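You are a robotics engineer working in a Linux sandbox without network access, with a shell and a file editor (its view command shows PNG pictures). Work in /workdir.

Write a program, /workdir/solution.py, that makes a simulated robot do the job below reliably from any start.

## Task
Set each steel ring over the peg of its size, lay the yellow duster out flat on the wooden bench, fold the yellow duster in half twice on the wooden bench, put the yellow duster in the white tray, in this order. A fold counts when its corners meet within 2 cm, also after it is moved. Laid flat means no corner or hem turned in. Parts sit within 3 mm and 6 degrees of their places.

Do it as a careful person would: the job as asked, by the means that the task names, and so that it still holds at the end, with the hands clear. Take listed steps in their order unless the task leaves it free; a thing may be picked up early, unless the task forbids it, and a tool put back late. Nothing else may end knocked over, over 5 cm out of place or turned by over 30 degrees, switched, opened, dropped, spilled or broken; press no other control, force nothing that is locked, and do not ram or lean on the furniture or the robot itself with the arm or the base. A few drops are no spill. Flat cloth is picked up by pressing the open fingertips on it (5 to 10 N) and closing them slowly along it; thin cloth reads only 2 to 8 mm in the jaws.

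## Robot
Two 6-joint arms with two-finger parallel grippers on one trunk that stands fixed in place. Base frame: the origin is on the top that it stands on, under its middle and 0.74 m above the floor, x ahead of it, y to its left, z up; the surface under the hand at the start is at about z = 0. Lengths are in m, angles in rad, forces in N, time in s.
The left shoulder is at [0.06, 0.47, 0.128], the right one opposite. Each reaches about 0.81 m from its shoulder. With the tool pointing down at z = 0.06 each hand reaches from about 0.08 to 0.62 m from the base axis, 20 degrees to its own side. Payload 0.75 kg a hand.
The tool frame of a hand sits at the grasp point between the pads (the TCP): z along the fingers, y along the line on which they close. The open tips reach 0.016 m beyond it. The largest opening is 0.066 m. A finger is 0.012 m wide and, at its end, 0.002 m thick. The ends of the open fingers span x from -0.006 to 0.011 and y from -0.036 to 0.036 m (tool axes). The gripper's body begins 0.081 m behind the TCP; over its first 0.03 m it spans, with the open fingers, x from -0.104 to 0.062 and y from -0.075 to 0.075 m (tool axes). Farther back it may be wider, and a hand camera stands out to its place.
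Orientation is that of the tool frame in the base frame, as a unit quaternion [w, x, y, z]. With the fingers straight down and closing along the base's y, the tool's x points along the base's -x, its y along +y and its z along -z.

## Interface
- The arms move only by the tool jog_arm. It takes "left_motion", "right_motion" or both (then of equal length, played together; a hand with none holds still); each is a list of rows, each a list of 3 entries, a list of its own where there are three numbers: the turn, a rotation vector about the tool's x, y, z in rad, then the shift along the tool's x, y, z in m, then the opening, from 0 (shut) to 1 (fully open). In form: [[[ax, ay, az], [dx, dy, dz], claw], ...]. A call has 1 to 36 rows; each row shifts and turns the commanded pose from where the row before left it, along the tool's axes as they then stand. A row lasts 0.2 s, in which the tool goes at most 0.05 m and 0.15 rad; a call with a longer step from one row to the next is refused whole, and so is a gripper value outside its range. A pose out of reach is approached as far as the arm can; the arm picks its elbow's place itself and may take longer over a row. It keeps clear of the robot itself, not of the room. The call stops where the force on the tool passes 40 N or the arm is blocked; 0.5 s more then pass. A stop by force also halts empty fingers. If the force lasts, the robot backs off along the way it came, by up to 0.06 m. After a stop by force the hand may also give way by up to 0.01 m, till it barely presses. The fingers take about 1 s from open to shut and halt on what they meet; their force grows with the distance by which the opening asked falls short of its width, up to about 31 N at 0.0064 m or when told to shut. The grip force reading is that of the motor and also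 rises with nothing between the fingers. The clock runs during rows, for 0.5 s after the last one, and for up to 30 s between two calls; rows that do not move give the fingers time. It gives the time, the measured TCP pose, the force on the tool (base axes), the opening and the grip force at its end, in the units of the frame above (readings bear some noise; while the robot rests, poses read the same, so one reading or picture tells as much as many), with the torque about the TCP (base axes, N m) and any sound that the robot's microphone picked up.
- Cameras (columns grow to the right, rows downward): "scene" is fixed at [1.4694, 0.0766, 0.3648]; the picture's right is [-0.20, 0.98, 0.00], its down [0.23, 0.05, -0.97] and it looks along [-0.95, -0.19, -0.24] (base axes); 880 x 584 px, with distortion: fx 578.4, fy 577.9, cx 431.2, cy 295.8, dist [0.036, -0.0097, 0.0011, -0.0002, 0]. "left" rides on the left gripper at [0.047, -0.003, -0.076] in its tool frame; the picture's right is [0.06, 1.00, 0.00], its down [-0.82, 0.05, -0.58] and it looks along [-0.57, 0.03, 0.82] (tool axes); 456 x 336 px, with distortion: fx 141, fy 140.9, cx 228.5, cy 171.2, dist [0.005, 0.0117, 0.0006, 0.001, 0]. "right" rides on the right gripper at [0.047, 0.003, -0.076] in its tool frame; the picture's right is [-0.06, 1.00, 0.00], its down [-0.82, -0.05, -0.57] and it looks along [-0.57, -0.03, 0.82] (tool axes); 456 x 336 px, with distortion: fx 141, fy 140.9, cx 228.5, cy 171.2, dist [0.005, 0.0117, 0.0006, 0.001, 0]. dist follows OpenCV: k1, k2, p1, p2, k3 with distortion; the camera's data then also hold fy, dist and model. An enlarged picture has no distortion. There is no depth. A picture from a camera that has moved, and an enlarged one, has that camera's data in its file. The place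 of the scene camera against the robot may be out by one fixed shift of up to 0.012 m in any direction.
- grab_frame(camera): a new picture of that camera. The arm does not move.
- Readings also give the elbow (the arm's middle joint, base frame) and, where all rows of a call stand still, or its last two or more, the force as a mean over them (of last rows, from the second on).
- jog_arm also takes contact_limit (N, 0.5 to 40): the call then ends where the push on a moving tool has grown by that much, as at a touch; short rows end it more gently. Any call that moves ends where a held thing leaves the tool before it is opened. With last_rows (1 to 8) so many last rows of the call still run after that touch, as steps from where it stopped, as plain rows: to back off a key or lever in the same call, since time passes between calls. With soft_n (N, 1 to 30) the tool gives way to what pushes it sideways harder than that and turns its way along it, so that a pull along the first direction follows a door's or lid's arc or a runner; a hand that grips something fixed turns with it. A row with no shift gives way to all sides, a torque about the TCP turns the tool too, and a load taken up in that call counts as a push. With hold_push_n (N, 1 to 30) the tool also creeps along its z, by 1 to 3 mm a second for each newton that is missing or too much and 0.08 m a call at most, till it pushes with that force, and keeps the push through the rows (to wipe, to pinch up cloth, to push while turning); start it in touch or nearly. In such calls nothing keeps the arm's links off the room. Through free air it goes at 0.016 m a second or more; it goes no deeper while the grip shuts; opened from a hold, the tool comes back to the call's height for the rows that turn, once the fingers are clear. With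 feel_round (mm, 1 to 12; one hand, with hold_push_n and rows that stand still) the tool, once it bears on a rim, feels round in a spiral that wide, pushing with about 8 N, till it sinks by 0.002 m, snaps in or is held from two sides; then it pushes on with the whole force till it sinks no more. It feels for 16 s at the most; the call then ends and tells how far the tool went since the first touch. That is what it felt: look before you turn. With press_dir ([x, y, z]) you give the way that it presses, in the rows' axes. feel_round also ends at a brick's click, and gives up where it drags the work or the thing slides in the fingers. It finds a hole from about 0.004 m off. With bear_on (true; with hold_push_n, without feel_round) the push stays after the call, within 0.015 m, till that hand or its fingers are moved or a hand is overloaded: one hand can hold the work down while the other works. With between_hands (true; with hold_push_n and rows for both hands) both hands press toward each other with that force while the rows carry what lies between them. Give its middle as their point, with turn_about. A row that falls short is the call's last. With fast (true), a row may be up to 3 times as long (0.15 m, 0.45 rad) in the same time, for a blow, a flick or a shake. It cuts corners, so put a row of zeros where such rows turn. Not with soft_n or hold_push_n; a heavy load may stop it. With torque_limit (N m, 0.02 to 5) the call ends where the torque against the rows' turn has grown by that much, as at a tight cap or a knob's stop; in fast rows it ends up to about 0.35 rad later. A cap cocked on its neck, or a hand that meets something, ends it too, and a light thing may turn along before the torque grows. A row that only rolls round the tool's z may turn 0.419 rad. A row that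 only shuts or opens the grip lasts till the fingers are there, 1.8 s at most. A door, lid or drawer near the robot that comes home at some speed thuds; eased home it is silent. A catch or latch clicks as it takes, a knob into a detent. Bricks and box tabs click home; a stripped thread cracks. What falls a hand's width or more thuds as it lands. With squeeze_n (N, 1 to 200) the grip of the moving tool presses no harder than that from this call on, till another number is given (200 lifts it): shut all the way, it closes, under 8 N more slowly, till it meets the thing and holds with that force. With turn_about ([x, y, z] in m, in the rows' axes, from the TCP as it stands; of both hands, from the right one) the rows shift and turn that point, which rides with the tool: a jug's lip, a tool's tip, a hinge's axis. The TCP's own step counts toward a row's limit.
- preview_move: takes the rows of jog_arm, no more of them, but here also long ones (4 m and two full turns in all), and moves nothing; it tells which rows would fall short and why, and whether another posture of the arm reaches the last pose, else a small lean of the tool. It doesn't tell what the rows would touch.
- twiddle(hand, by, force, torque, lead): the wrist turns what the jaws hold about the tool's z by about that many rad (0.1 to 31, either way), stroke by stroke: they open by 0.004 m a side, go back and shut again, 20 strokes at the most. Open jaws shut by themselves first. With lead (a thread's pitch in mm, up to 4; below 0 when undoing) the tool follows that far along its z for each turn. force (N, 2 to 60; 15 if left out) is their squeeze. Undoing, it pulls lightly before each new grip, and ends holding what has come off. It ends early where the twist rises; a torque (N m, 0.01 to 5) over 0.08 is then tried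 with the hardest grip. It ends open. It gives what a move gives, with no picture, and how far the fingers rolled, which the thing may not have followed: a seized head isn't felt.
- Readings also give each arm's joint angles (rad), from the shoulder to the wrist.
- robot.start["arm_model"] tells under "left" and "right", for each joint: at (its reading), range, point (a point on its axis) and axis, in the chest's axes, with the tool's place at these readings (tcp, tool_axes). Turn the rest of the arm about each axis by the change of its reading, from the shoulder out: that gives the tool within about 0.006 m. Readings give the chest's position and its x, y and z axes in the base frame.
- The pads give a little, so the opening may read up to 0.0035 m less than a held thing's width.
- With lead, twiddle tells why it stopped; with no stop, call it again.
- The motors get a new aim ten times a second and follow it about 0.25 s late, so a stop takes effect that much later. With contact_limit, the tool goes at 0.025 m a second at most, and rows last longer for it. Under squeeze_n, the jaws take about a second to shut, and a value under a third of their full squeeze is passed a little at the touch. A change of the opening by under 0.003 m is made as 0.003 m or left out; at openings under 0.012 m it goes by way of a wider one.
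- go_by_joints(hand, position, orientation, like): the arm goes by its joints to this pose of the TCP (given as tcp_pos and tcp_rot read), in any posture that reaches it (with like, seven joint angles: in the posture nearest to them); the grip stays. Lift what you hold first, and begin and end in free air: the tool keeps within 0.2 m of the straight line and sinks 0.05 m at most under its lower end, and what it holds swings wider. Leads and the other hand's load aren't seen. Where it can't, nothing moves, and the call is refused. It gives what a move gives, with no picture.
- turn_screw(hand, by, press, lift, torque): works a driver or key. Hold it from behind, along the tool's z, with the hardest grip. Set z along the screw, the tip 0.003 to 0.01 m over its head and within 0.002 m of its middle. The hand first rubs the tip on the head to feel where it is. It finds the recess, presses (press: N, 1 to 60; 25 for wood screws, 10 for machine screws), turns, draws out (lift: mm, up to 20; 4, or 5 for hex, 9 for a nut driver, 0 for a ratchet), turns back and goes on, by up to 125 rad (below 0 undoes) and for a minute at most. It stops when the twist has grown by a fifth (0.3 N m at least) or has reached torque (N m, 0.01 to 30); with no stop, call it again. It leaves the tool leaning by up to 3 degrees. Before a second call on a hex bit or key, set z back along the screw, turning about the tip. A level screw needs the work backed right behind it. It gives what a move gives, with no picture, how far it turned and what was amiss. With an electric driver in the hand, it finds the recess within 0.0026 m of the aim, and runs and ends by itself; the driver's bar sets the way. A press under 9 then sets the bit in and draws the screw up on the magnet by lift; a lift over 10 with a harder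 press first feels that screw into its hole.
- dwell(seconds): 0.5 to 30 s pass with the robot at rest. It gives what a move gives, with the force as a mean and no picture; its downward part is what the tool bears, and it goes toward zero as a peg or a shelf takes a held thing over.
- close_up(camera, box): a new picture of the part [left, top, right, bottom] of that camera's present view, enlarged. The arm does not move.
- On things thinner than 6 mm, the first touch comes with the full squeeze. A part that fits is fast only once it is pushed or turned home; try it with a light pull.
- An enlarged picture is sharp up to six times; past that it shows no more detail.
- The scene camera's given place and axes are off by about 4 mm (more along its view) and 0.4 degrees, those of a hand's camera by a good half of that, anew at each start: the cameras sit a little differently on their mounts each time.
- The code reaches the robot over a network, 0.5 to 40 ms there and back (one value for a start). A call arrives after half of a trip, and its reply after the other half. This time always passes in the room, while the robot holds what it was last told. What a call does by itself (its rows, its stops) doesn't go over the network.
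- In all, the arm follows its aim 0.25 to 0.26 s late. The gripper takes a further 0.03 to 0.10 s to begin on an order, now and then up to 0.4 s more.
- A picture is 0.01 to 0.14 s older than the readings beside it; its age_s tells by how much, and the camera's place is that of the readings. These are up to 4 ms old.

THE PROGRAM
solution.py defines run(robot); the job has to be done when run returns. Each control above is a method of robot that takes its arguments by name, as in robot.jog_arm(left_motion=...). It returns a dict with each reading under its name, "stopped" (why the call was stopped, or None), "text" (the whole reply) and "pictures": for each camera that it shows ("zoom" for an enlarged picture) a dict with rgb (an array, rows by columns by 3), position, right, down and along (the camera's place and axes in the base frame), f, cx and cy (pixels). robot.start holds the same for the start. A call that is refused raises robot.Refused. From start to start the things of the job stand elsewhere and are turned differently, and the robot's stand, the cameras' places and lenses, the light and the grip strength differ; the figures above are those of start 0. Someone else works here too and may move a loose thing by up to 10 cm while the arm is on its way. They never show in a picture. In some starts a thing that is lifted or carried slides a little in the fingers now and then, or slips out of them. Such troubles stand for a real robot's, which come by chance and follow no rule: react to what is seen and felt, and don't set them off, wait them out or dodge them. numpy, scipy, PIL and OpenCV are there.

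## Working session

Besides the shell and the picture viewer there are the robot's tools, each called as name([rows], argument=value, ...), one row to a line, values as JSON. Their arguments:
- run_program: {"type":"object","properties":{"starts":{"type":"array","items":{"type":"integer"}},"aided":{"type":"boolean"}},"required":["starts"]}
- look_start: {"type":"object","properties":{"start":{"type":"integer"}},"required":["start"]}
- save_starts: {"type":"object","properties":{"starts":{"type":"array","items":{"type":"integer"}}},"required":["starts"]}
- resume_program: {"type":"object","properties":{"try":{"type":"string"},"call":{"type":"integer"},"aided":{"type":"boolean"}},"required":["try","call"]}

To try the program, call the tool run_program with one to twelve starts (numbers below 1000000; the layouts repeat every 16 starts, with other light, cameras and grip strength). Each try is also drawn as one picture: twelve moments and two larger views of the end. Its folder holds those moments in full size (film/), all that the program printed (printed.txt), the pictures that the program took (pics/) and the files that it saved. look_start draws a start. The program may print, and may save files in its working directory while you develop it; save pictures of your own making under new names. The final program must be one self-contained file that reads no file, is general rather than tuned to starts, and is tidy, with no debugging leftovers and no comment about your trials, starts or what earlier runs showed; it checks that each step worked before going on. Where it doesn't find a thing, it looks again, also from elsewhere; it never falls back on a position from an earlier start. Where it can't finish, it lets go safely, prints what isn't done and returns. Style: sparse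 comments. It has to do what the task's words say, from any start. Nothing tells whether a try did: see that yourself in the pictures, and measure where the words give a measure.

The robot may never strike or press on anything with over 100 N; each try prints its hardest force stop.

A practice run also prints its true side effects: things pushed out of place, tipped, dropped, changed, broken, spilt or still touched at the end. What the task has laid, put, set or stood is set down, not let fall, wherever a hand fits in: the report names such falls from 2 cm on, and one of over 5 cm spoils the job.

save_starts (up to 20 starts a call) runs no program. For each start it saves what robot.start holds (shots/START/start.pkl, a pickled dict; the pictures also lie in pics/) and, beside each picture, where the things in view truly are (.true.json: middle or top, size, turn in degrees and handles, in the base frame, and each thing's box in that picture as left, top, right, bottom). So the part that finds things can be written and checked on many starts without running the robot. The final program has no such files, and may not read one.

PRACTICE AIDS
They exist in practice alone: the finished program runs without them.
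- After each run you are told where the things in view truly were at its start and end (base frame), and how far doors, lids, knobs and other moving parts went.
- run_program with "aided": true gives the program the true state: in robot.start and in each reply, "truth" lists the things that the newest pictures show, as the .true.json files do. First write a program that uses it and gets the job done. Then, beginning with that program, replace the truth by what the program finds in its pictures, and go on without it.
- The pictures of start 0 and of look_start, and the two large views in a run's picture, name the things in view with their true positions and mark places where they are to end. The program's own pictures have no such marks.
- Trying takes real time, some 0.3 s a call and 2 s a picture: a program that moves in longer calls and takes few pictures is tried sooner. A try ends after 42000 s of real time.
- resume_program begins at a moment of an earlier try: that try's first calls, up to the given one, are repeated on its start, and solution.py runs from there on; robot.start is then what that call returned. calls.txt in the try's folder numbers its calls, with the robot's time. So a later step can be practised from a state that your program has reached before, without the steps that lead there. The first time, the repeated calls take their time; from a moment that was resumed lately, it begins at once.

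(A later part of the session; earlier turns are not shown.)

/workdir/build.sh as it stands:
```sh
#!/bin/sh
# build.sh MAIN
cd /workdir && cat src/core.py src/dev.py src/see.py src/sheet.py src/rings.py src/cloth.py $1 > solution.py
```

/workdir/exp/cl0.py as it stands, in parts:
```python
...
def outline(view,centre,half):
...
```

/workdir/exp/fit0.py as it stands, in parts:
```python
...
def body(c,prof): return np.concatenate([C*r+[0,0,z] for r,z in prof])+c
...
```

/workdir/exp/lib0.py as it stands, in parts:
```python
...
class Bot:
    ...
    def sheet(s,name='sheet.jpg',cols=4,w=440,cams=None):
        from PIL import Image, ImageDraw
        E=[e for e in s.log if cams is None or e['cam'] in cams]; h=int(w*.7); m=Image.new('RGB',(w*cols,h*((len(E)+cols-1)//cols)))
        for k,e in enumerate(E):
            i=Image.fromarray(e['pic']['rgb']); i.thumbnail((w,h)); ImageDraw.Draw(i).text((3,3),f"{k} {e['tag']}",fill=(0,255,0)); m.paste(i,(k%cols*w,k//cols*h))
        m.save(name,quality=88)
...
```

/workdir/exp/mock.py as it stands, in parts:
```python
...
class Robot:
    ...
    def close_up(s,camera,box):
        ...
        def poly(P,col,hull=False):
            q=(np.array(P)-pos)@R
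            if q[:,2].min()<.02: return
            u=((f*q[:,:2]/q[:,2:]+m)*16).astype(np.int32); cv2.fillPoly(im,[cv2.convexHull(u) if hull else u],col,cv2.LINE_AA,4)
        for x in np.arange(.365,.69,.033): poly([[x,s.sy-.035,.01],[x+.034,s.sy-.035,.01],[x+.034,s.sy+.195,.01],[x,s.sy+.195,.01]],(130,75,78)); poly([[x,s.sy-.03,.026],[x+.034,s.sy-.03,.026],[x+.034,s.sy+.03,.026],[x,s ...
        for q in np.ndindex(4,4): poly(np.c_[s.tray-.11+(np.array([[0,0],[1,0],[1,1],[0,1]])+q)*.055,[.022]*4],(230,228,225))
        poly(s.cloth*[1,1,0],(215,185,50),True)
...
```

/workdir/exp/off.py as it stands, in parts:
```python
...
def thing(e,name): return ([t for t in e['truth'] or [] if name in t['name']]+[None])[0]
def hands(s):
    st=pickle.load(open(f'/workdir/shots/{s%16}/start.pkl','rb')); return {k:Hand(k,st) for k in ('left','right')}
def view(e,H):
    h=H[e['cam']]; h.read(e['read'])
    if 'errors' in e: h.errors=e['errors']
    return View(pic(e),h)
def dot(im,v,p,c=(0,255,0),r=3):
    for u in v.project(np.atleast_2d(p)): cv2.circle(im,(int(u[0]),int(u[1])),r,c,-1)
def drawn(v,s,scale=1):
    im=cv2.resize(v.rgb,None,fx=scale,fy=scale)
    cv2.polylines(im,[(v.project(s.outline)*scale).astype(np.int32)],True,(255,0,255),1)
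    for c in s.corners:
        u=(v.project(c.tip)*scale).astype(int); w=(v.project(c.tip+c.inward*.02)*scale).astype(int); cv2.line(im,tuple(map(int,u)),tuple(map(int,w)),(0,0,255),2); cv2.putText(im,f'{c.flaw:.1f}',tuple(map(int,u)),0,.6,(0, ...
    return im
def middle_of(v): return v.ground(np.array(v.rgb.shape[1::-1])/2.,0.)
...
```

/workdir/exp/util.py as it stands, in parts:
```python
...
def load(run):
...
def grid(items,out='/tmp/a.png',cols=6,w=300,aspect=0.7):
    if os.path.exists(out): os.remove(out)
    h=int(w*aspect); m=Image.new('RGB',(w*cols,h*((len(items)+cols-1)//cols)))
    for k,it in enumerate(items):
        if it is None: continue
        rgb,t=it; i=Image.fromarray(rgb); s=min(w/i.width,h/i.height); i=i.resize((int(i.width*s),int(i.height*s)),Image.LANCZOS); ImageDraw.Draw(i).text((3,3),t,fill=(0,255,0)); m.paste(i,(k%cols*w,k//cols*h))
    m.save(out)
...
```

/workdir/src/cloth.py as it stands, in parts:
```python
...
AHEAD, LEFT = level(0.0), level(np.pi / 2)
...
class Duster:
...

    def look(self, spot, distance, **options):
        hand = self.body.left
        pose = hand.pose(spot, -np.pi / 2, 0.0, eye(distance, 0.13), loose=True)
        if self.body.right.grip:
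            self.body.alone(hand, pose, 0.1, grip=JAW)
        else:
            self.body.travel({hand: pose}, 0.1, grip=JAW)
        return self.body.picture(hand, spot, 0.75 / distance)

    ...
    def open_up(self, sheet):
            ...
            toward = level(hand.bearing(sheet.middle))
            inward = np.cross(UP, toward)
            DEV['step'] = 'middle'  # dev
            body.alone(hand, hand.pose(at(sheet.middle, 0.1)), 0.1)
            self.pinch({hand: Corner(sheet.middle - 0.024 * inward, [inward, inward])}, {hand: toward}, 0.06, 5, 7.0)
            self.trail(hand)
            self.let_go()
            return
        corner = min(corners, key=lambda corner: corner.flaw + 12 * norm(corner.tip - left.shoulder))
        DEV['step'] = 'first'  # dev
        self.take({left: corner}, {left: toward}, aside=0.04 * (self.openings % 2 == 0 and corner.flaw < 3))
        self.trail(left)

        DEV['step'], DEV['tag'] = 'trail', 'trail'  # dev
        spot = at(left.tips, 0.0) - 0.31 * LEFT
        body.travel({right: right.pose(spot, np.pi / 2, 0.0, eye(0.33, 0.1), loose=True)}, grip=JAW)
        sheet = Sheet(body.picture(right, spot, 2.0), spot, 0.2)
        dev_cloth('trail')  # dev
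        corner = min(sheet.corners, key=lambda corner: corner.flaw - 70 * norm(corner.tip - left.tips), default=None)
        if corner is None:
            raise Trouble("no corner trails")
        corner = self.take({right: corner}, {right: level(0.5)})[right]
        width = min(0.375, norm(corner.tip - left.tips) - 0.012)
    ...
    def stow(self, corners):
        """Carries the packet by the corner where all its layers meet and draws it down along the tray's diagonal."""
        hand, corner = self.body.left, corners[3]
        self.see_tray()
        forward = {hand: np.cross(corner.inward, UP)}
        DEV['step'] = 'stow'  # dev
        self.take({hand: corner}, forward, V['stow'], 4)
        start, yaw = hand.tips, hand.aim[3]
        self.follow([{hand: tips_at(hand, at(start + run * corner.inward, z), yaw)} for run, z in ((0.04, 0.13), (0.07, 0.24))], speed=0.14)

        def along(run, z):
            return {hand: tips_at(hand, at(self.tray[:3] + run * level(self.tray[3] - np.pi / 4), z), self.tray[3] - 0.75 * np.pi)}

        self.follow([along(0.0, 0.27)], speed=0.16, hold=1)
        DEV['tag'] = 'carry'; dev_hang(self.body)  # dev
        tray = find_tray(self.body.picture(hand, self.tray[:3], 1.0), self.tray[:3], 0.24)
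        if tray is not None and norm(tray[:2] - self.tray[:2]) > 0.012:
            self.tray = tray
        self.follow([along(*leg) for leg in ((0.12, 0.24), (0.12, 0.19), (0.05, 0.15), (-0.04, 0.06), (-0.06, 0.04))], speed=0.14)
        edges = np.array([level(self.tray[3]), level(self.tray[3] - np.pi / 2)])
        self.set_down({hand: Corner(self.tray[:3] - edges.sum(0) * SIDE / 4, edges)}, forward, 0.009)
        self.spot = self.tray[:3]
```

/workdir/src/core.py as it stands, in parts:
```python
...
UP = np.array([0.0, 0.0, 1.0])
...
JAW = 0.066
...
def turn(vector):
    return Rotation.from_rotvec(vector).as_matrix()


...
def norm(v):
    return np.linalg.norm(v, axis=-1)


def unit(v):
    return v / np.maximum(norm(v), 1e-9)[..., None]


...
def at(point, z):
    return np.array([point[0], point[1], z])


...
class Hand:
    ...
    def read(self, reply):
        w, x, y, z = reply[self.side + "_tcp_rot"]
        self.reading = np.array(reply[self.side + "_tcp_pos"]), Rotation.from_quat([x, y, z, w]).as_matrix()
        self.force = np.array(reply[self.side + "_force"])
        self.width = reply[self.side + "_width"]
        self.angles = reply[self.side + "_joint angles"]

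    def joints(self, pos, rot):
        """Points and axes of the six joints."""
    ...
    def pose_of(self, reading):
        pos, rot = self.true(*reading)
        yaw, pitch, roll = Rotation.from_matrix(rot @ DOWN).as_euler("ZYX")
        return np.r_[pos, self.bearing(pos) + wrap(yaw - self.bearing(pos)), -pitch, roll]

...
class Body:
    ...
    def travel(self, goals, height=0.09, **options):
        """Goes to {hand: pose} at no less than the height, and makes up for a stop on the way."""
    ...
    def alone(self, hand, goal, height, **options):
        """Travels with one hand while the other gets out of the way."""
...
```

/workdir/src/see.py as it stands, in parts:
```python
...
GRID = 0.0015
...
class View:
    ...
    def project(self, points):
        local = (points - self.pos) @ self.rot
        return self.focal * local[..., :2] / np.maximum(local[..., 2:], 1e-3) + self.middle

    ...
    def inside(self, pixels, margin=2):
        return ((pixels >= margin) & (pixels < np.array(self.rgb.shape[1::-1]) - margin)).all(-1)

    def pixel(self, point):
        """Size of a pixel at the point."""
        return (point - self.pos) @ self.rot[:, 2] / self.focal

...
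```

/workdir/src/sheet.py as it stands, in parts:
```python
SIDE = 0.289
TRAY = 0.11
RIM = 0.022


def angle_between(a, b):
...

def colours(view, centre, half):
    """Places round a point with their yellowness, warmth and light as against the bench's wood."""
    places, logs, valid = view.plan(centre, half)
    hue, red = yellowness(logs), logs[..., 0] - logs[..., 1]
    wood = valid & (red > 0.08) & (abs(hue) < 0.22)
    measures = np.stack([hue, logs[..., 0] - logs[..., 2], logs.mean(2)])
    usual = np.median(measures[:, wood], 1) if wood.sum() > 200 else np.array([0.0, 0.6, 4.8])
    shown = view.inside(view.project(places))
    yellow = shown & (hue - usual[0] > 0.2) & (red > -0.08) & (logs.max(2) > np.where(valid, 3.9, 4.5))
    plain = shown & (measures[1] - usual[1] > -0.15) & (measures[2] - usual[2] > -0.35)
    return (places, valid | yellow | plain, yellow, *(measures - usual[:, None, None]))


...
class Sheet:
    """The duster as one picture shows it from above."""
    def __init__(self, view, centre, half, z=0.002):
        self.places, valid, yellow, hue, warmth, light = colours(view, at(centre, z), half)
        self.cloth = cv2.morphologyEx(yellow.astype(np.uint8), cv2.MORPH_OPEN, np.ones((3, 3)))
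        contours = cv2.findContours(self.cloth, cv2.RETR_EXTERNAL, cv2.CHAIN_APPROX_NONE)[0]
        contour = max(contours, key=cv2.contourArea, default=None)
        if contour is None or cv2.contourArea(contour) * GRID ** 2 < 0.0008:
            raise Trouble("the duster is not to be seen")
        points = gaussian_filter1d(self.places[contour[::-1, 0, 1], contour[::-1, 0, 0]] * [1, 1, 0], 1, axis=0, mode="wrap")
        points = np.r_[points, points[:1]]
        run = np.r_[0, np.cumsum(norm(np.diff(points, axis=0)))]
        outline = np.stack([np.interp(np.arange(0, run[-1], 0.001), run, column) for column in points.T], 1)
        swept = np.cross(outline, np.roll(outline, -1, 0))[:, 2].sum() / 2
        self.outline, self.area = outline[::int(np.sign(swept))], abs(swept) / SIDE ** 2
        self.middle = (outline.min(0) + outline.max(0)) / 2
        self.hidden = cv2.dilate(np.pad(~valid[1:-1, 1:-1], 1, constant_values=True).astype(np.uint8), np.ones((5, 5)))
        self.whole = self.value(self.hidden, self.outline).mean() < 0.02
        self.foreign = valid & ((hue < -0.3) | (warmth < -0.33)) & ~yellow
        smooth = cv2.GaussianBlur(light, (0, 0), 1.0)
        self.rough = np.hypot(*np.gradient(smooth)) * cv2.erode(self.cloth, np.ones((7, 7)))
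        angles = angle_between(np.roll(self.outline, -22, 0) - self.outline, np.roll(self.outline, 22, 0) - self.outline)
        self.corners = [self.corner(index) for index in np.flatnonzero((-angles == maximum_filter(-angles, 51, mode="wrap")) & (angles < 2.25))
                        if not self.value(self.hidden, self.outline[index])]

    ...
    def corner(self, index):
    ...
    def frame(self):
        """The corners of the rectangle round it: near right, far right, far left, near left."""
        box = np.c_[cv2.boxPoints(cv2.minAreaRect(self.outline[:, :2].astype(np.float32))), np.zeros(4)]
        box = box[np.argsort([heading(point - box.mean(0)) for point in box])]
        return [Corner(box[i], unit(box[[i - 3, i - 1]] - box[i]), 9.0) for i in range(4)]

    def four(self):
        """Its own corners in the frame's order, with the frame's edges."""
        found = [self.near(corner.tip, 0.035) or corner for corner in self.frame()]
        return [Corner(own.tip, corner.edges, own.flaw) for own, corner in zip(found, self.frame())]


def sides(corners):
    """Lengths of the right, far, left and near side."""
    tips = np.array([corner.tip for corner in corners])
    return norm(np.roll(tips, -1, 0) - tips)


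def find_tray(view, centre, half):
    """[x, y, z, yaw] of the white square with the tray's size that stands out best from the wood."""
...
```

```bash
cd /workdir && grep -E "SHEET|TROUBLE|PINCH|DOWN" /tmp/mock/000_start41/log.txt | head -20 | cut -c1-160; grep -B8 -m1 TROUBLE /tmp/mock/000_start41/log.txt | cut -c1-200; cat > exp/joints.py <<'E'
exec(open('/workdir/exp/off.py').read())
def audit(d,s):
    H=hands(s); f=open(d+'/moves.pkl','rb'); out=[]
    while True:
        try: m=pickle.load(f)
        except Exception: break
        for k,h in H.items():
            if m['rows'] and k+'_motion' in m['rows']:
                pos,rot=h.sent; R=[]
                for a,dd,g in m['rows'][k+'_motion']:
                    pos=pos+rot@dd; rot=rot@turn(a); P,A=h.joints(pos,rot)
                    pitch=np.arccos(A[3]@A[5]); fr=np.arctan2(np.cross(A[2],A[4])@A[3],A[2]@A[4]); tr=np.arctan2(np.cross(A[4],rot[:,1])@A[5],A[4]@rot[:,1])
                    low=min((pos+rot@[x,y,-.081])[2] for x in(-.104,.062) for y in (-.075,.075))
                    R.append([pitch,fr,tr,P[3][0],low])
                R=np.array(R); out.append((m['r']['time'],k,R[:,0].min(),R[:,0].max(),abs(R[:,1]).max(),abs(R[:,2]).max(),R[:,3].min(),R[:,4].min(),h.pose_of((pos,rot))))
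            h.sent=m['sent'][k]
    return out
if __name__=='__main__':
    for o in audit(sys.argv[1],int(sys.argv[2])):
        if o[2]<.45 or o[3]>2.17 or o[4]>1.5 or o[5]>2.7 or o[6]<.05 or o[7]<.03 or o[8][2]>.3: print('%.1f %s pitch %.2f..%.2f fore %.2f tool %.2f wx %.2f low %.3f'%o[:8],o[8].round(2))
E
python3 exp/joints.py /tmp/mock/000_start32 32
```

```text
SHEET t=130 folds 0 area 0.180 True box [122. 152.] sides [111. 106. 125. 155.] flaws [1.3, 1.4, 0.6, 0.9] all [(472, 106, 1.3), (544, 189, 1.4), (493, 282, 0.6
PINCH first left 33 off [ 0. -0.  2.] F 12.0 w 2.0 OK
PINCH trail right 33 off [ 0.   0.  -0.8] F 12.0 w 2.0 OK
PINCH apex left 33 off [ 0.  -0.   2.2] F 12.0 w 2.0 OK
DOWN apex left [ 0. -0.  0.] [0 0 0] w 2.0
DOWN apex right [0. 0. 0.] [0 0 0] w 2.0
SHEET t=193 folds 0 area 0.593 True box [214. 289.] sides [215. 293. 213. 289.] flaws [9.0, 1.4, 1.0, 9.0] all [(146, 82, 0.6), (361, 38, 1.4), (360, 331, 1.0),
PINCH pair left 33 off [ 0.  -0.   2.4] F 12.0 w 2.0 OK
PINCH pair right 33 off [-0.  -0.  -0.6] F 12.0 w 2.0 OK
DOWN pair left [ 0. -0.  0.] [0 0 0] w 2.0
DOWN pair right [0. 0. 0.] [0 0 0] w 2.0
SHEET t=218 folds 0 area 1.027 True box [296. 292.] sides [296. 292. 292. 293.] flaws [0.6, 1.0, 0.1, 0.2] all [(145, 38, 0.6), (441, 38, 1.0), (439, 331, 0.1),
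TROUBLE the duster is not to be seen
SHEET t=224 folds 0 area 1.029 True box [294. 293.] sides [294. 293. 292. 292.] flaws [0.2, 0.2, 0.5, 0.3] all [(146, 37, 0.2), (440, 37, 0.2), (438, 330, 0.5),
TROUBLE the duster is not to be seen
SHEET t=230 folds 0 area 1.027 True box [294. 294.] sides [294. 291. 293. 292.] flaws [0.2, 0.2, 0.2, 0.2] all [(146, 37, 0.2), (440, 40, 0.2), (439, 331, 0.2),
TROUBLE the duster is not to be seen
SHEET t=236 folds 0 area 1.027 True box [294. 294.] sides [294. 291. 293. 292.] flaws [0.2, 0.2, 0.2, 0.2] all [(146, 37, 0.2), (440, 40, 0.2), (439, 331, 0.2),
TROUBLE the duster is not to be seen
SHEET t=242 folds 0 area 1.027 True box [294. 294.] sides [294. 291. 293. 292.] flaws [0.2, 0.6, 0.2, 0.2] all [(146, 37, 0.2), (440, 40, 0.6), (439, 331, 0.2),
  [14s t=217.7 #213] L [0.262, 0.242, 0.415, -1.571, 0.093, 0.076] e [-0.0, 0.0, -0.0][0, 0, 0] F [0, 0, 0] w 66.0 R [0.3, -0.33, 0.23, 0.528, 0.0, 0.0] e [0.0, 0.0, -0.0][0, 0, 0] F [0, 0, 0] w 66.0 
  pic 64 left over0
SHEET t=218 folds 0 area 1.027 True box [296. 292.] sides [296. 292. 292. 293.] flaws [0.6, 1.0, 0.1, 0.2] all [(145, 38, 0.6), (441, 38, 1.0), (439, 331, 0.1), (147, 331, 0.2)]
DUSTER sheet open 0.27 top 0.052 own [[486, 109, 1], [410, 197, 1], [433, 237, 3], [566, 216, 3]] sides [116  46 135 134] diag [139 157]
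  [14s t=220.8 #215] L [0.44, 0.31, 0.111, -0.785, -0.0, 0.0] e [-0.0, 0.0, -0.0][0, 0, 0] F [0, 0, 0] w 66.0 R [0.424, 0.034, 0.111, 0.785, 0.276, 0.046] e [-0.0, 0.0, -0.0][0, 0, 0] F [0, 0, 0] w 66
  pic 65 left take fold1
TIP take fold1 left [440. 331.] moved [-1. -3.] in -135 flaw 0.1 [0.  0.  0.  0.1 0.  0. ]
  pic 66 right take fold1
TROUBLE the duster is not to be seen
128.4 left pitch 1.56..1.84 fore 0.07 tool 0.80 wx 0.30 low 0.311 [ 0.36  0.19  0.39 -1.57  0.22  0.23]
168.0 left pitch 0.94..2.08 fore 0.06 tool 0.58 wx 0.17 low 0.151 [ 0.29  0.1   0.34 -1.57  0.03  0.02]
180.9 left pitch 1.10..1.43 fore 0.62 tool 0.82 wx 0.28 low 0.153 [ 0.57  0.22  0.35 -1.15  0.82  0.  ]
180.9 right pitch 1.07..1.43 fore 0.44 tool 1.20 wx 0.18 low 0.142 [ 0.57 -0.05  0.35  1.15  1.   -0.09]
186.3 left pitch 0.39..0.76 fore 0.97 tool 1.19 wx 0.09 low 0.061 [ 0.16  0.22  0.03 -2.36  0.    0.55]
187.0 left pitch 0.36..0.36 fore 1.11 tool 0.08 wx 0.09 low 0.049 [ 0.16  0.22  0.02 -2.36  0.    0.55]
187.7 left pitch 0.36..0.36 fore 1.11 tool 0.08 wx 0.09 low 0.049 [ 0.16  0.22  0.02 -2.36  0.    0.55]
189.4 left pitch 0.40..0.66 fore 0.99 tool 0.45 wx 0.07 low 0.059 [ 0.15  0.23  0.09 -2.36  0.    0.55]
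193.5 left pitch 0.70..2.01 fore 0.56 tool 0.72 wx 0.07 low 0.130 [ 0.25  0.17  0.41 -1.57  0.17  0.1 ]
205.8 left pitch 1.07..1.43 fore 0.62 tool 0.82 wx 0.32 low 0.163 [ 0.57  0.22  0.35 -1.15  0.82  0.  ]
205.8 right pitch 1.12..1.43 fore 0.44 tool 0.53 wx 0.32 low 0.162 [ 0.57 -0.05  0.35  1.15  1.   -0.09]
211.2 left pitch 0.39..0.76 fore 0.96 tool 1.19 wx 0.09 low 0.061 [ 0.16  0.22  0.03 -2.36  0.    0.55]
211.9 left pitch 0.36..0.36 fore 1.11 tool 0.08 wx 0.09 low 0.049 [ 0.16  0.22  0.02 -2.36  0.    0.55]
212.6 left pitch 0.36..0.36 fore 1.11 tool 0.08 wx 0.09 low 0.049 [ 0.16  0.22  0.02 -2.36  0.    0.55]
214.3 left pitch 0.40..0.66 fore 0.99 tool 0.45 wx 0.07 low 0.059 [ 0.15  0.23  0.09 -2.36  0.    0.55]
218.4 left pitch 0.70..2.01 fore 0.56 tool 0.72 wx 0.07 low 0.130 [ 0.25  0.17  0.41 -1.57  0.17  0.1 ]
233.1 left pitch 0.40..0.86 fore 0.94 tool 1.04 wx 0.09 low 0.064 [ 0.16  0.22  0.03 -2.36  0.    0.55]
233.8 left pitch 0.36..0.36 fore 1.08 tool 0.04 wx 0.09 low 0.052 [ 0.16  0.22  0.02 -2.36  0.    0.55]
234.5 left pitch 0.36..0.36 fore 1.08 tool 0.04 wx 0.09 low 0.052 [ 0.16  0.22  0.02 -2.36  0.    0.55]
236.2 left pitch 0.40..0.66 fore 0.96 tool 0.47 wx 0.07 low 0.062 [ 0.15  0.23  0.09 -2.36  0.    0.55]
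240.3 left pitch 0.70..2.07 fore 0.55 tool 0.63 wx 0.07 low 0.130 [ 0.22  0.11  0.36 -1.57  0.04  0.02]
255.6 left pitch 0.43..0.87 fore 0.93 tool 1.06 wx 0.19 low 0.066 [ 0.19  0.21  0.04 -0.    0.   -0.55]
256.3 left pitch 0.40..0.40 fore 1.04 tool 0.06 wx 0.19 low 0.054 [ 0.19  0.21  0.02 -0.    0.   -0.55]
257.0 left pitch 0.40..0.40 fore 1.04 tool 0.06 wx 0.19 low 0.054 [ 0.19  0.21  0.02 -0.    0.   -0.55]
258.7 left pitch 0.44..0.67 fore 0.95 tool 0.39 wx 0.19 low 0.064 [ 0.19  0.23  0.09 -0.    0.   -0.55]
265.1 left pitch 1.61..1.90 fore 0.03 tool 1.31 wx 0.22 low 0.322 [ 0.5   0.36  0.34 -1.57  0.04  0.15]
286.6 left pitch 0.65..1.08 fore 0.70 tool 2.92 wx 0.45 low 0.071 [ 0.52  0.42  0.04 -2.36 -0.    0.55]
287.3 left pitch 0.63..0.63 fore 0.73 tool 2.96 wx 0.45 low 0.059 [ 0.52  0.42  0.03 -2.36 -0.    0.55]
288.0 left pitch 0.63..0.63 fore 0.73 tool 2.96 wx 0.45 low 0.059 [ 0.52  0.42  0.03 -2.36 -0.    0.55]
289.7 left pitch 0.65..0.80 fore 0.71 tool 2.94 wx 0.44 low 0.069 [ 0.51  0.43  0.1  -2.36 -0.    0.55]
292.2 left pitch 0.80..1.81 fore 0.59 tool 2.81 wx 0.44 low 0.130 [ 0.56  0.36  0.24 -1.57  0.02  0.08]
```

```bash
cd /workdir && cat > exp/sub.py <<'E'
def sub(path, old, new, n=1):
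    s=open(path).read(); assert s.count(old)==n,(path,old,s.count(old)); open(path,'w').write(s.replace(old,new))
def between(path, a, b, new):
    s=open(path).read(); i=s.index(a); j=s.index(b,i) if b else len(s); open(path,'w').write(s[:i]+new+s[j:])
C,S,H,R,K,D=[f'/workdir/src/{n}.py' for n in ('core','see','sheet','rings','cloth','dev')]
E
python3 - <<'E'
exec(open('/workdir/exp/sub.py').read())
sub(H,'''    yellow = shown & (hue - usual[0] > 0.2) & (red''','''    least = np.clip(0.45 * maximum_filter(hue - usual[0], 7), 0.2, 0.5)
    yellow = shown & (hue - usual[0] > least) & (red''')
sub(K,'''self.body.alone(hand, pose, 0.1, grip=JAW)''','''self.body.alone(hand, pose, 0.1, grip=JAW, hold=1)''')
sub(K,'''self.body.travel({hand: pose}, 0.1, grip=JAW)''','''self.body.travel({hand: pose}, 0.1, grip=JAW, hold=1)''')
sub(K,'def look(self, spot, distance, **options):','def look(self, spot, distance):')
sub(K,'np.cross(corner.inward, UP)}','np.cross(UP, corner.inward)}')
sub(K,'self.tray[3] - 0.75 * np.pi)','self.tray[3] + np.pi / 4)')
sub(K,'- 0.31 * LEFT','- 0.33 * LEFT')
sub('/workdir/exp/mock.py','''            if q[:,2].min()<.02: return
''','''            if q[:,2].min()<.02:
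                q=np.array([p for a,b in zip(q,np.roll(q,-1,0)) for p in ([a] if a[2]>=.02 else [])+([a+(b-a)*(.02-a[2])/(b[2]-a[2])] if (a[2]-.02)*(b[2]-.02)<0 else [])])
                if len(q)<3: return
''')
E
./build.sh exp/m1.py; (python3 exp/mock.py 33 35 37 39 42 46 > /tmp/m1.txt 2>&1 &) ; python3 exp/mock.py 32 34 36 38 41 45 2>&1 | uniq -c | tail -20; sleep 8; uniq -c /tmp/m1.txt | tail -20; grep -h "SHEET.*area [01].[09]" /tmp/mock/000_start3[23]/log.txt | cut -c1-120; python3 exp/joints.py /tmp/mock/000_start41 41 | awk '$8>2.5 || $6>1.4 || $10<0.06' | head
python3 - <<'E'
exec(open('/workdir/exp/off.py').read())
items=[]
for run,tags in [(f'010_start{s}',('pile',)) for s in (17,18,19,20,21,22,24,25,27)]+[('015_start24',('flat','tray'))]:
    H=hands(int(run.split('start')[1]))
    for e in load(run):
        if e['tag'] in tags and e['cam']!='scene':
            v=view(e,H); s=Sheet(v,middle_of(v),.3); sh=H['left'].shoulder
            b=min(s.corners,key=lambda c:c.flaw+12*norm(c.tip-sh)); im=drawn(v,s); dot(im,v,b.tip,(255,0,0),5)
            if e['tag']=='tray': print(find_tray(v,middle_of(v),.3),thing(e,'duster tray'))
            if e['tag']=='flat': print(s.area,s.whole,sides(s.four()),sides(s.frame()))
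            items.append((im,run[-2:]+e['tag']))
grid(items,cols=4,w=420)
E
```

```text
      1 32 time 299 calls 288 pics 96 cpu 17 rings 6 cloth state 7
      1 34 time 283 calls 269 pics 90 cpu 16 rings 6 cloth state 7
      1 36 time 298 calls 285 pics 94 cpu 18 rings 6 cloth state 7
      1 38 time 296 calls 285 pics 93 cpu 18 rings 6 cloth state 7
      1 41 time 304 calls 290 pics 95 cpu 20 rings 6 cloth state 7
      1 45 time 306 calls 295 pics 100 cpu 20 rings 6 cloth state 7
      1 33 time 317 calls 298 pics 92 cpu 17 rings 6 cloth state 7
      1 35 time 275 calls 270 pics 91 cpu 15 rings 6 cloth state 7
      1 37 time 301 calls 286 pics 94 cpu 18 rings 6 cloth state 7
      1 39 time 280 calls 273 pics 93 cpu 18 rings 6 cloth state 7
      1 42 time 296 calls 285 pics 93 cpu 18 rings 6 cloth state 7
      1 46 time 279 calls 271 pics 92 cpu 17 rings 6 cloth state 7
SHEET t=220 folds 0 area 1.007 True box [291. 293.] sides [291. 291. 290. 289.] flaws [0.1, 0.5, 0.1, 0.1] all [(149, -6
SHEET t=236 folds 0 area 1.002 True box [291. 291.] sides [291. 288. 291. 290.] flaws [0.1, 0.6, 0.1, 0.6] all [(149, -5
58.9 right pitch 0.02..0.03 fore 2.82 tool 2.83 wx 0.18 low 0.076 [ 0.24 -0.04  0.08  1.16  0.84  0.  ]
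60.0 right pitch 0.14..0.19 fore 3.10 tool 3.11 wx 0.18 low 0.040 [ 0.24 -0.04  0.03  1.17  0.85 -0.  ]
60.7 right pitch 0.20..0.20 fore 3.09 tool 3.10 wx 0.18 low 0.036 [ 0.24 -0.04  0.03  1.16  0.84  0.  ]
61.4 right pitch 0.22..0.22 fore 3.10 tool 3.11 wx 0.18 low 0.029 [ 0.24 -0.04  0.02  1.16  0.84  0.  ]
62.1 right pitch 0.22..0.22 fore 3.10 tool 3.11 wx 0.18 low 0.029 [ 0.24 -0.04  0.02  1.16  0.84  0.  ]
63.2 right pitch 0.07..0.17 fore 3.08 tool 3.09 wx 0.18 low 0.044 [ 0.24 -0.04  0.07  1.16  0.84  0.  ]
65.7 right pitch 0.01..1.38 fore 2.37 tool 2.38 wx 0.18 low 0.092 [ 0.25 -0.02  0.1   1.17 -0.    0.  ]
0.9170735905832944 False [0.266  0.2916 0.2651 0.3032] [0.2701 0.3009 0.2701 0.3009]
None {'name': 'duster tray', 'centre': [0.601, 0.357, 0.011], 'size': [0.22, 0.22, 0.022], 'yaw': 94.0, 'tilt': 0, 'foot_top_z': [0.0, 0.022]}
```

View /tmp/a.png

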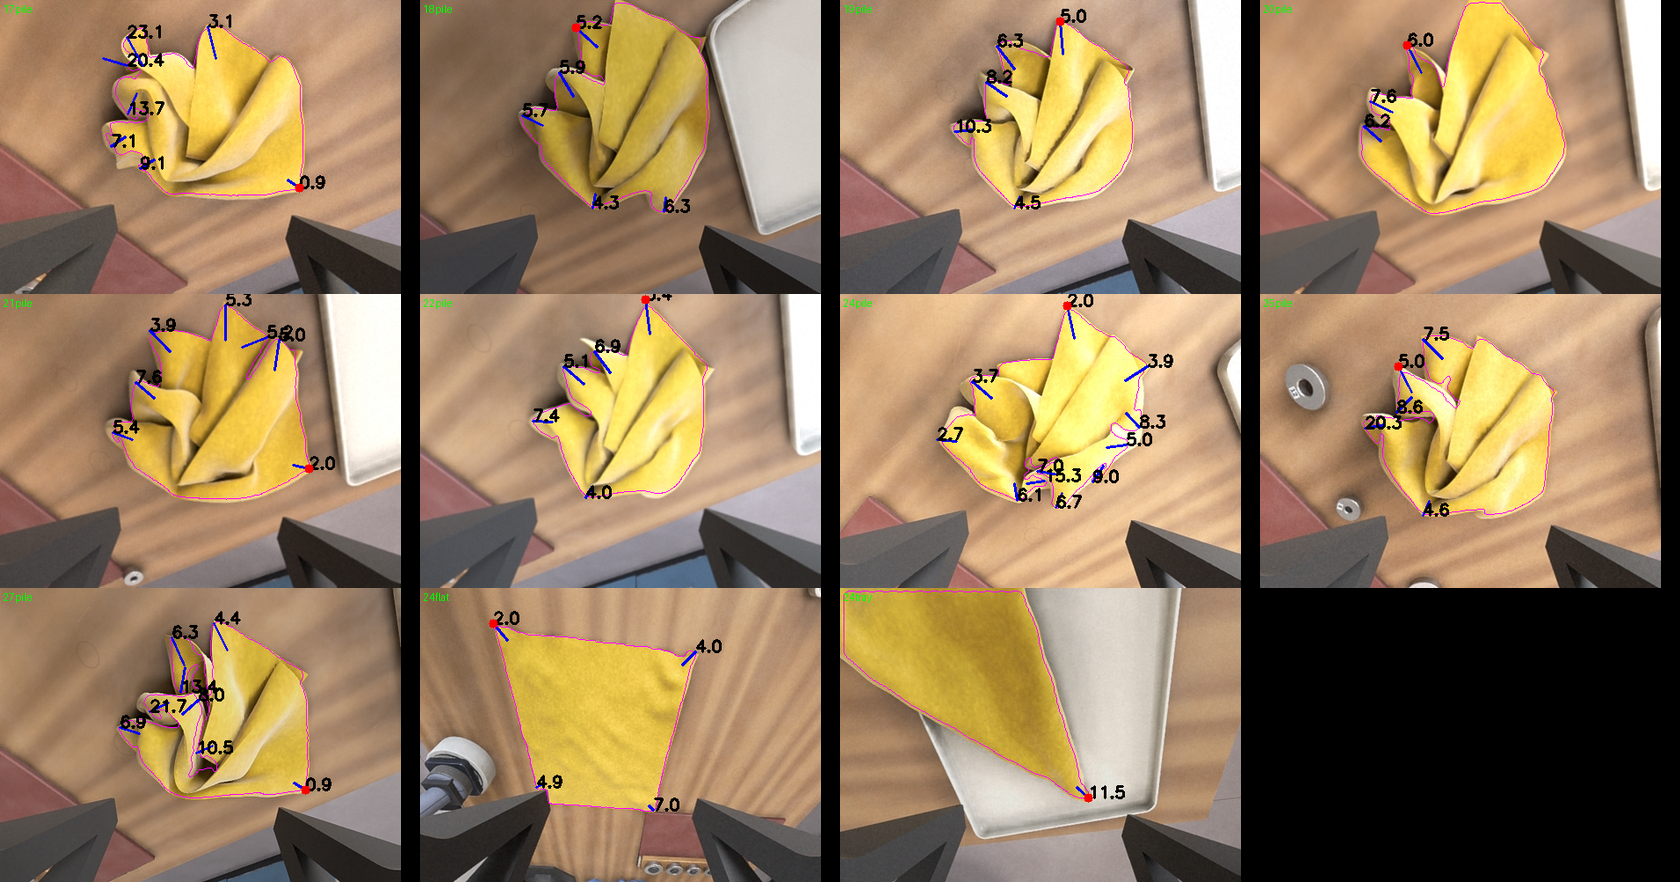

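```bash
cd /workdir && python3 - <<'E'
exec(open('/workdir/exp/sub.py').read())
sub(H,'''    least = np.clip(0.45 * maximum_filter(hue - usual[0], 7), 0.2, 0.5)
    yellow = shown & (hue - usual[0] > least) & (red''','''    yellow = shown & (hue - usual[0] > 0.18) & (red''')
sub(H,'''        swept = np.cross(outline, np.roll(outline, -1, 0))[:, 2].sum() / 2
        self.outline, self.area = outline[::int(np.sign(swept))], abs(swept) / SIDE ** 2
''','''        outline = outline[::int(np.sign(swept(outline)))]
        inward = np.cross(UP, unit(np.roll(outline, -4, 0) - np.roll(outline, 4, 0)))
        self.outline = outline + inward * (BLUR * view.pixel(centre) - GRID / 2)
        self.area = swept(self.outline) / SIDE ** 2
''')
sub(H,'''def colours(''','''def swept(outline):
    return np.cross(outline, np.roll(outline, -1, 0))[:, 2].sum() / 2


def colours(''')
sub(H,'RIM = 0.022\n','RIM = 0.022\nBLUR = 1.3\n')
sub(H,'np.ones((5, 5)))\n        self.whole','np.ones((7, 7)))\n        self.whole')
sub(K,'corner.flaw + 12 * norm(corner.tip - left.shoulder))','corner.flaw + (30 if sheet.area < 0.36 else 8) * norm(corner.tip - left.shoulder))')
E
python3 - <<'E'
exec(open('/workdir/exp/off.py').read())
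items=[]
for s in (16,17,18,19,20,21,22,23,24,25,27,28):
    H=hands(s)
    for e in load(f'010_start{s}'):
        if e['cam']=='left' and e['tag']=='survey':
            v=view(e,H); T=thing(e,'duster tray')
            if T and v.inside(v.project(np.array(T['centre'])),20):
                r=find_tray(v,at(T['centre'],0)+[.03,-.05,0],.3); print(s,e['n'],None if r is None else (r[:2]-T['centre'][:2],round(np.degrees(r[3])),T['yaw']-90)); im=v.rgb.copy()
                if r is not None: dot(im,v,at(r,RIM)+np.array([[1,1,0],[1,-1,0],[-1,-1,0],[-1,1,0]])*TRAY@turn(r[3]*UP).T)
                items.append((im,str(s)))
        if e['cam']=='left' and e['tag'] in('flat',):
            v=view(e,H); sh=Sheet(v,middle_of(v),.3); T=thing(e,'yellow duster'); K=np.array(T['own_corners'])*[1,1,0]
            c=sorted(sh.corners,key=lambda c:c.flaw)[:2]
            print(s,'area %.3f'%sh.area,T['lies_open'],sh.whole,'pair %.4f true %.4f'%(norm(c[0].tip-c[1].tip),norm(K[norm(K-c[0].tip).argmin()]-K[norm(K-c[1].tip).argmin()])))
H=hands(24)
for e in load('015_start24'):
    if e['tag']=='flat': v=view(e,H); s=Sheet(v,middle_of(v),.3); print(s.area,s.whole,sides(s.four()),sides(s.frame()))
grid(items[:12],cols=4,w=400)
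E
```

```text
17 area 0.692 0.7 False pair 0.3261 true 0.3025
19 area 0.604 0.58 True pair 0.2495 true 0.2122
20 area 0.671 0.66 True pair 0.2960 true 0.2900
22 area 0.386 0.39 True pair 0.0623 true 0.0058
24 area 0.729 0.71 False pair 0.2041 true 0.2068
0.9122738846211922 False [0.2656 0.2924 0.2654 0.3022] [0.2689 0.3001 0.2689 0.3001]Traceback (most recent call last):
    fh = fp.fileno()
         ^^^^^^^^^
AttributeError: '_idat' object has no attribute 'fileno'

During handling of the above exception, another exception occurred:

Traceback (most recent call last):
  File "<stdin>", line 19, in <module>
  File "/workdir/exp/util.py", line 20, in grid
    m.save(out)
    ~~~~~~^^^^^
ValueError: cannot write empty image
```

View /tmp/a.png

```text
The path /tmp/a.png does not exist. Please provide a valid path.
```

```bash
cd /workdir && ls src exp && wc -l src/*.py && cat build.sh && cat exp/m1.py
```

```text
exp:
cl0.py
cl1.py
e1.py
e2.py
e3.py
e4.py
e5.py
e6.py
fit0.py
joints.py
lib0.py
m1.py
mock.py
mockres.py
off.py
r1.py
r2.py
r3.py
res.py
sub.py
util.py
x.py

src:
cloth.py
core.py
core_old.py
core_v1.py
dev.py
rings.py
rings_v1.py
see.py
see_old.py
see_v1.py
sheet.py
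   344 src/cloth.py
   308 src/core.py
   152 src/core_old.py
   273 src/core_v1.py
    92 src/dev.py
   323 src/rings.py
   312 src/rings_v1.py
   300 src/see.py
   151 src/see_old.py
   291 src/see_v1.py
   131 src/sheet.py
  2677 total
#!/bin/sh
# build.sh MAIN
cd /workdir && cat src/core.py src/dev.py src/see.py src/sheet.py src/rings.py src/cloth.py $1 > solution.py


ORDER = [32, 33, 34, 35, 36, 37, 38, 39, 41, 42, 45, 46]
def variant(i):
    V.update(area=0.95, side=0.275, flaw=4.0, share=(1.0, 0.5)[i % 2], release=('lean', 'plain', 'wipe', 'lean')[i // 3 % 4], aside=(0.04, 0.07, 0.0)[i % 3],
             run=(0.2, 0.14)[i // 2 % 2], speed=(0.18, 0.1)[i // 4 % 2], stow=(0.042, 0.054)[(i + 1) // 2 % 2]); DEV['lays'] = 0; log('V', V)
def run(robot):
    body = Body(robot); DEV['truth'] = robot.start.get('truth'); DEV['limit'] = 105 * 60; i = ORDER.index(START) if START in ORDER else 0
    rings = Rings(body)
    try:
        try: rings.run()
        except Exception: log(traceback.format_exc()); print(traceback.format_exc()[-150:])
        log('SEATED', rings.seated, DEV['t'], 'OFF', None if dev_peg(30) is None else rings.stand.place[:3] - dev_peg(30))
        duster = Duster(body, rings.stand.place[1] + 0.385)
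        for cycle in range(3):
            variant(i + 5 * cycle); duster.done = False; duster.folds = 0; duster.openings = 0
            duster.run(); log('DONE', duster.done, DEV['t'])
            if time.time() - _T0 > 70 * 60 or DEV.get('once'): break
    except SystemExit: pass
    except Exception: log(traceback.format_exc()); print(traceback.format_exc()[-150:])
```

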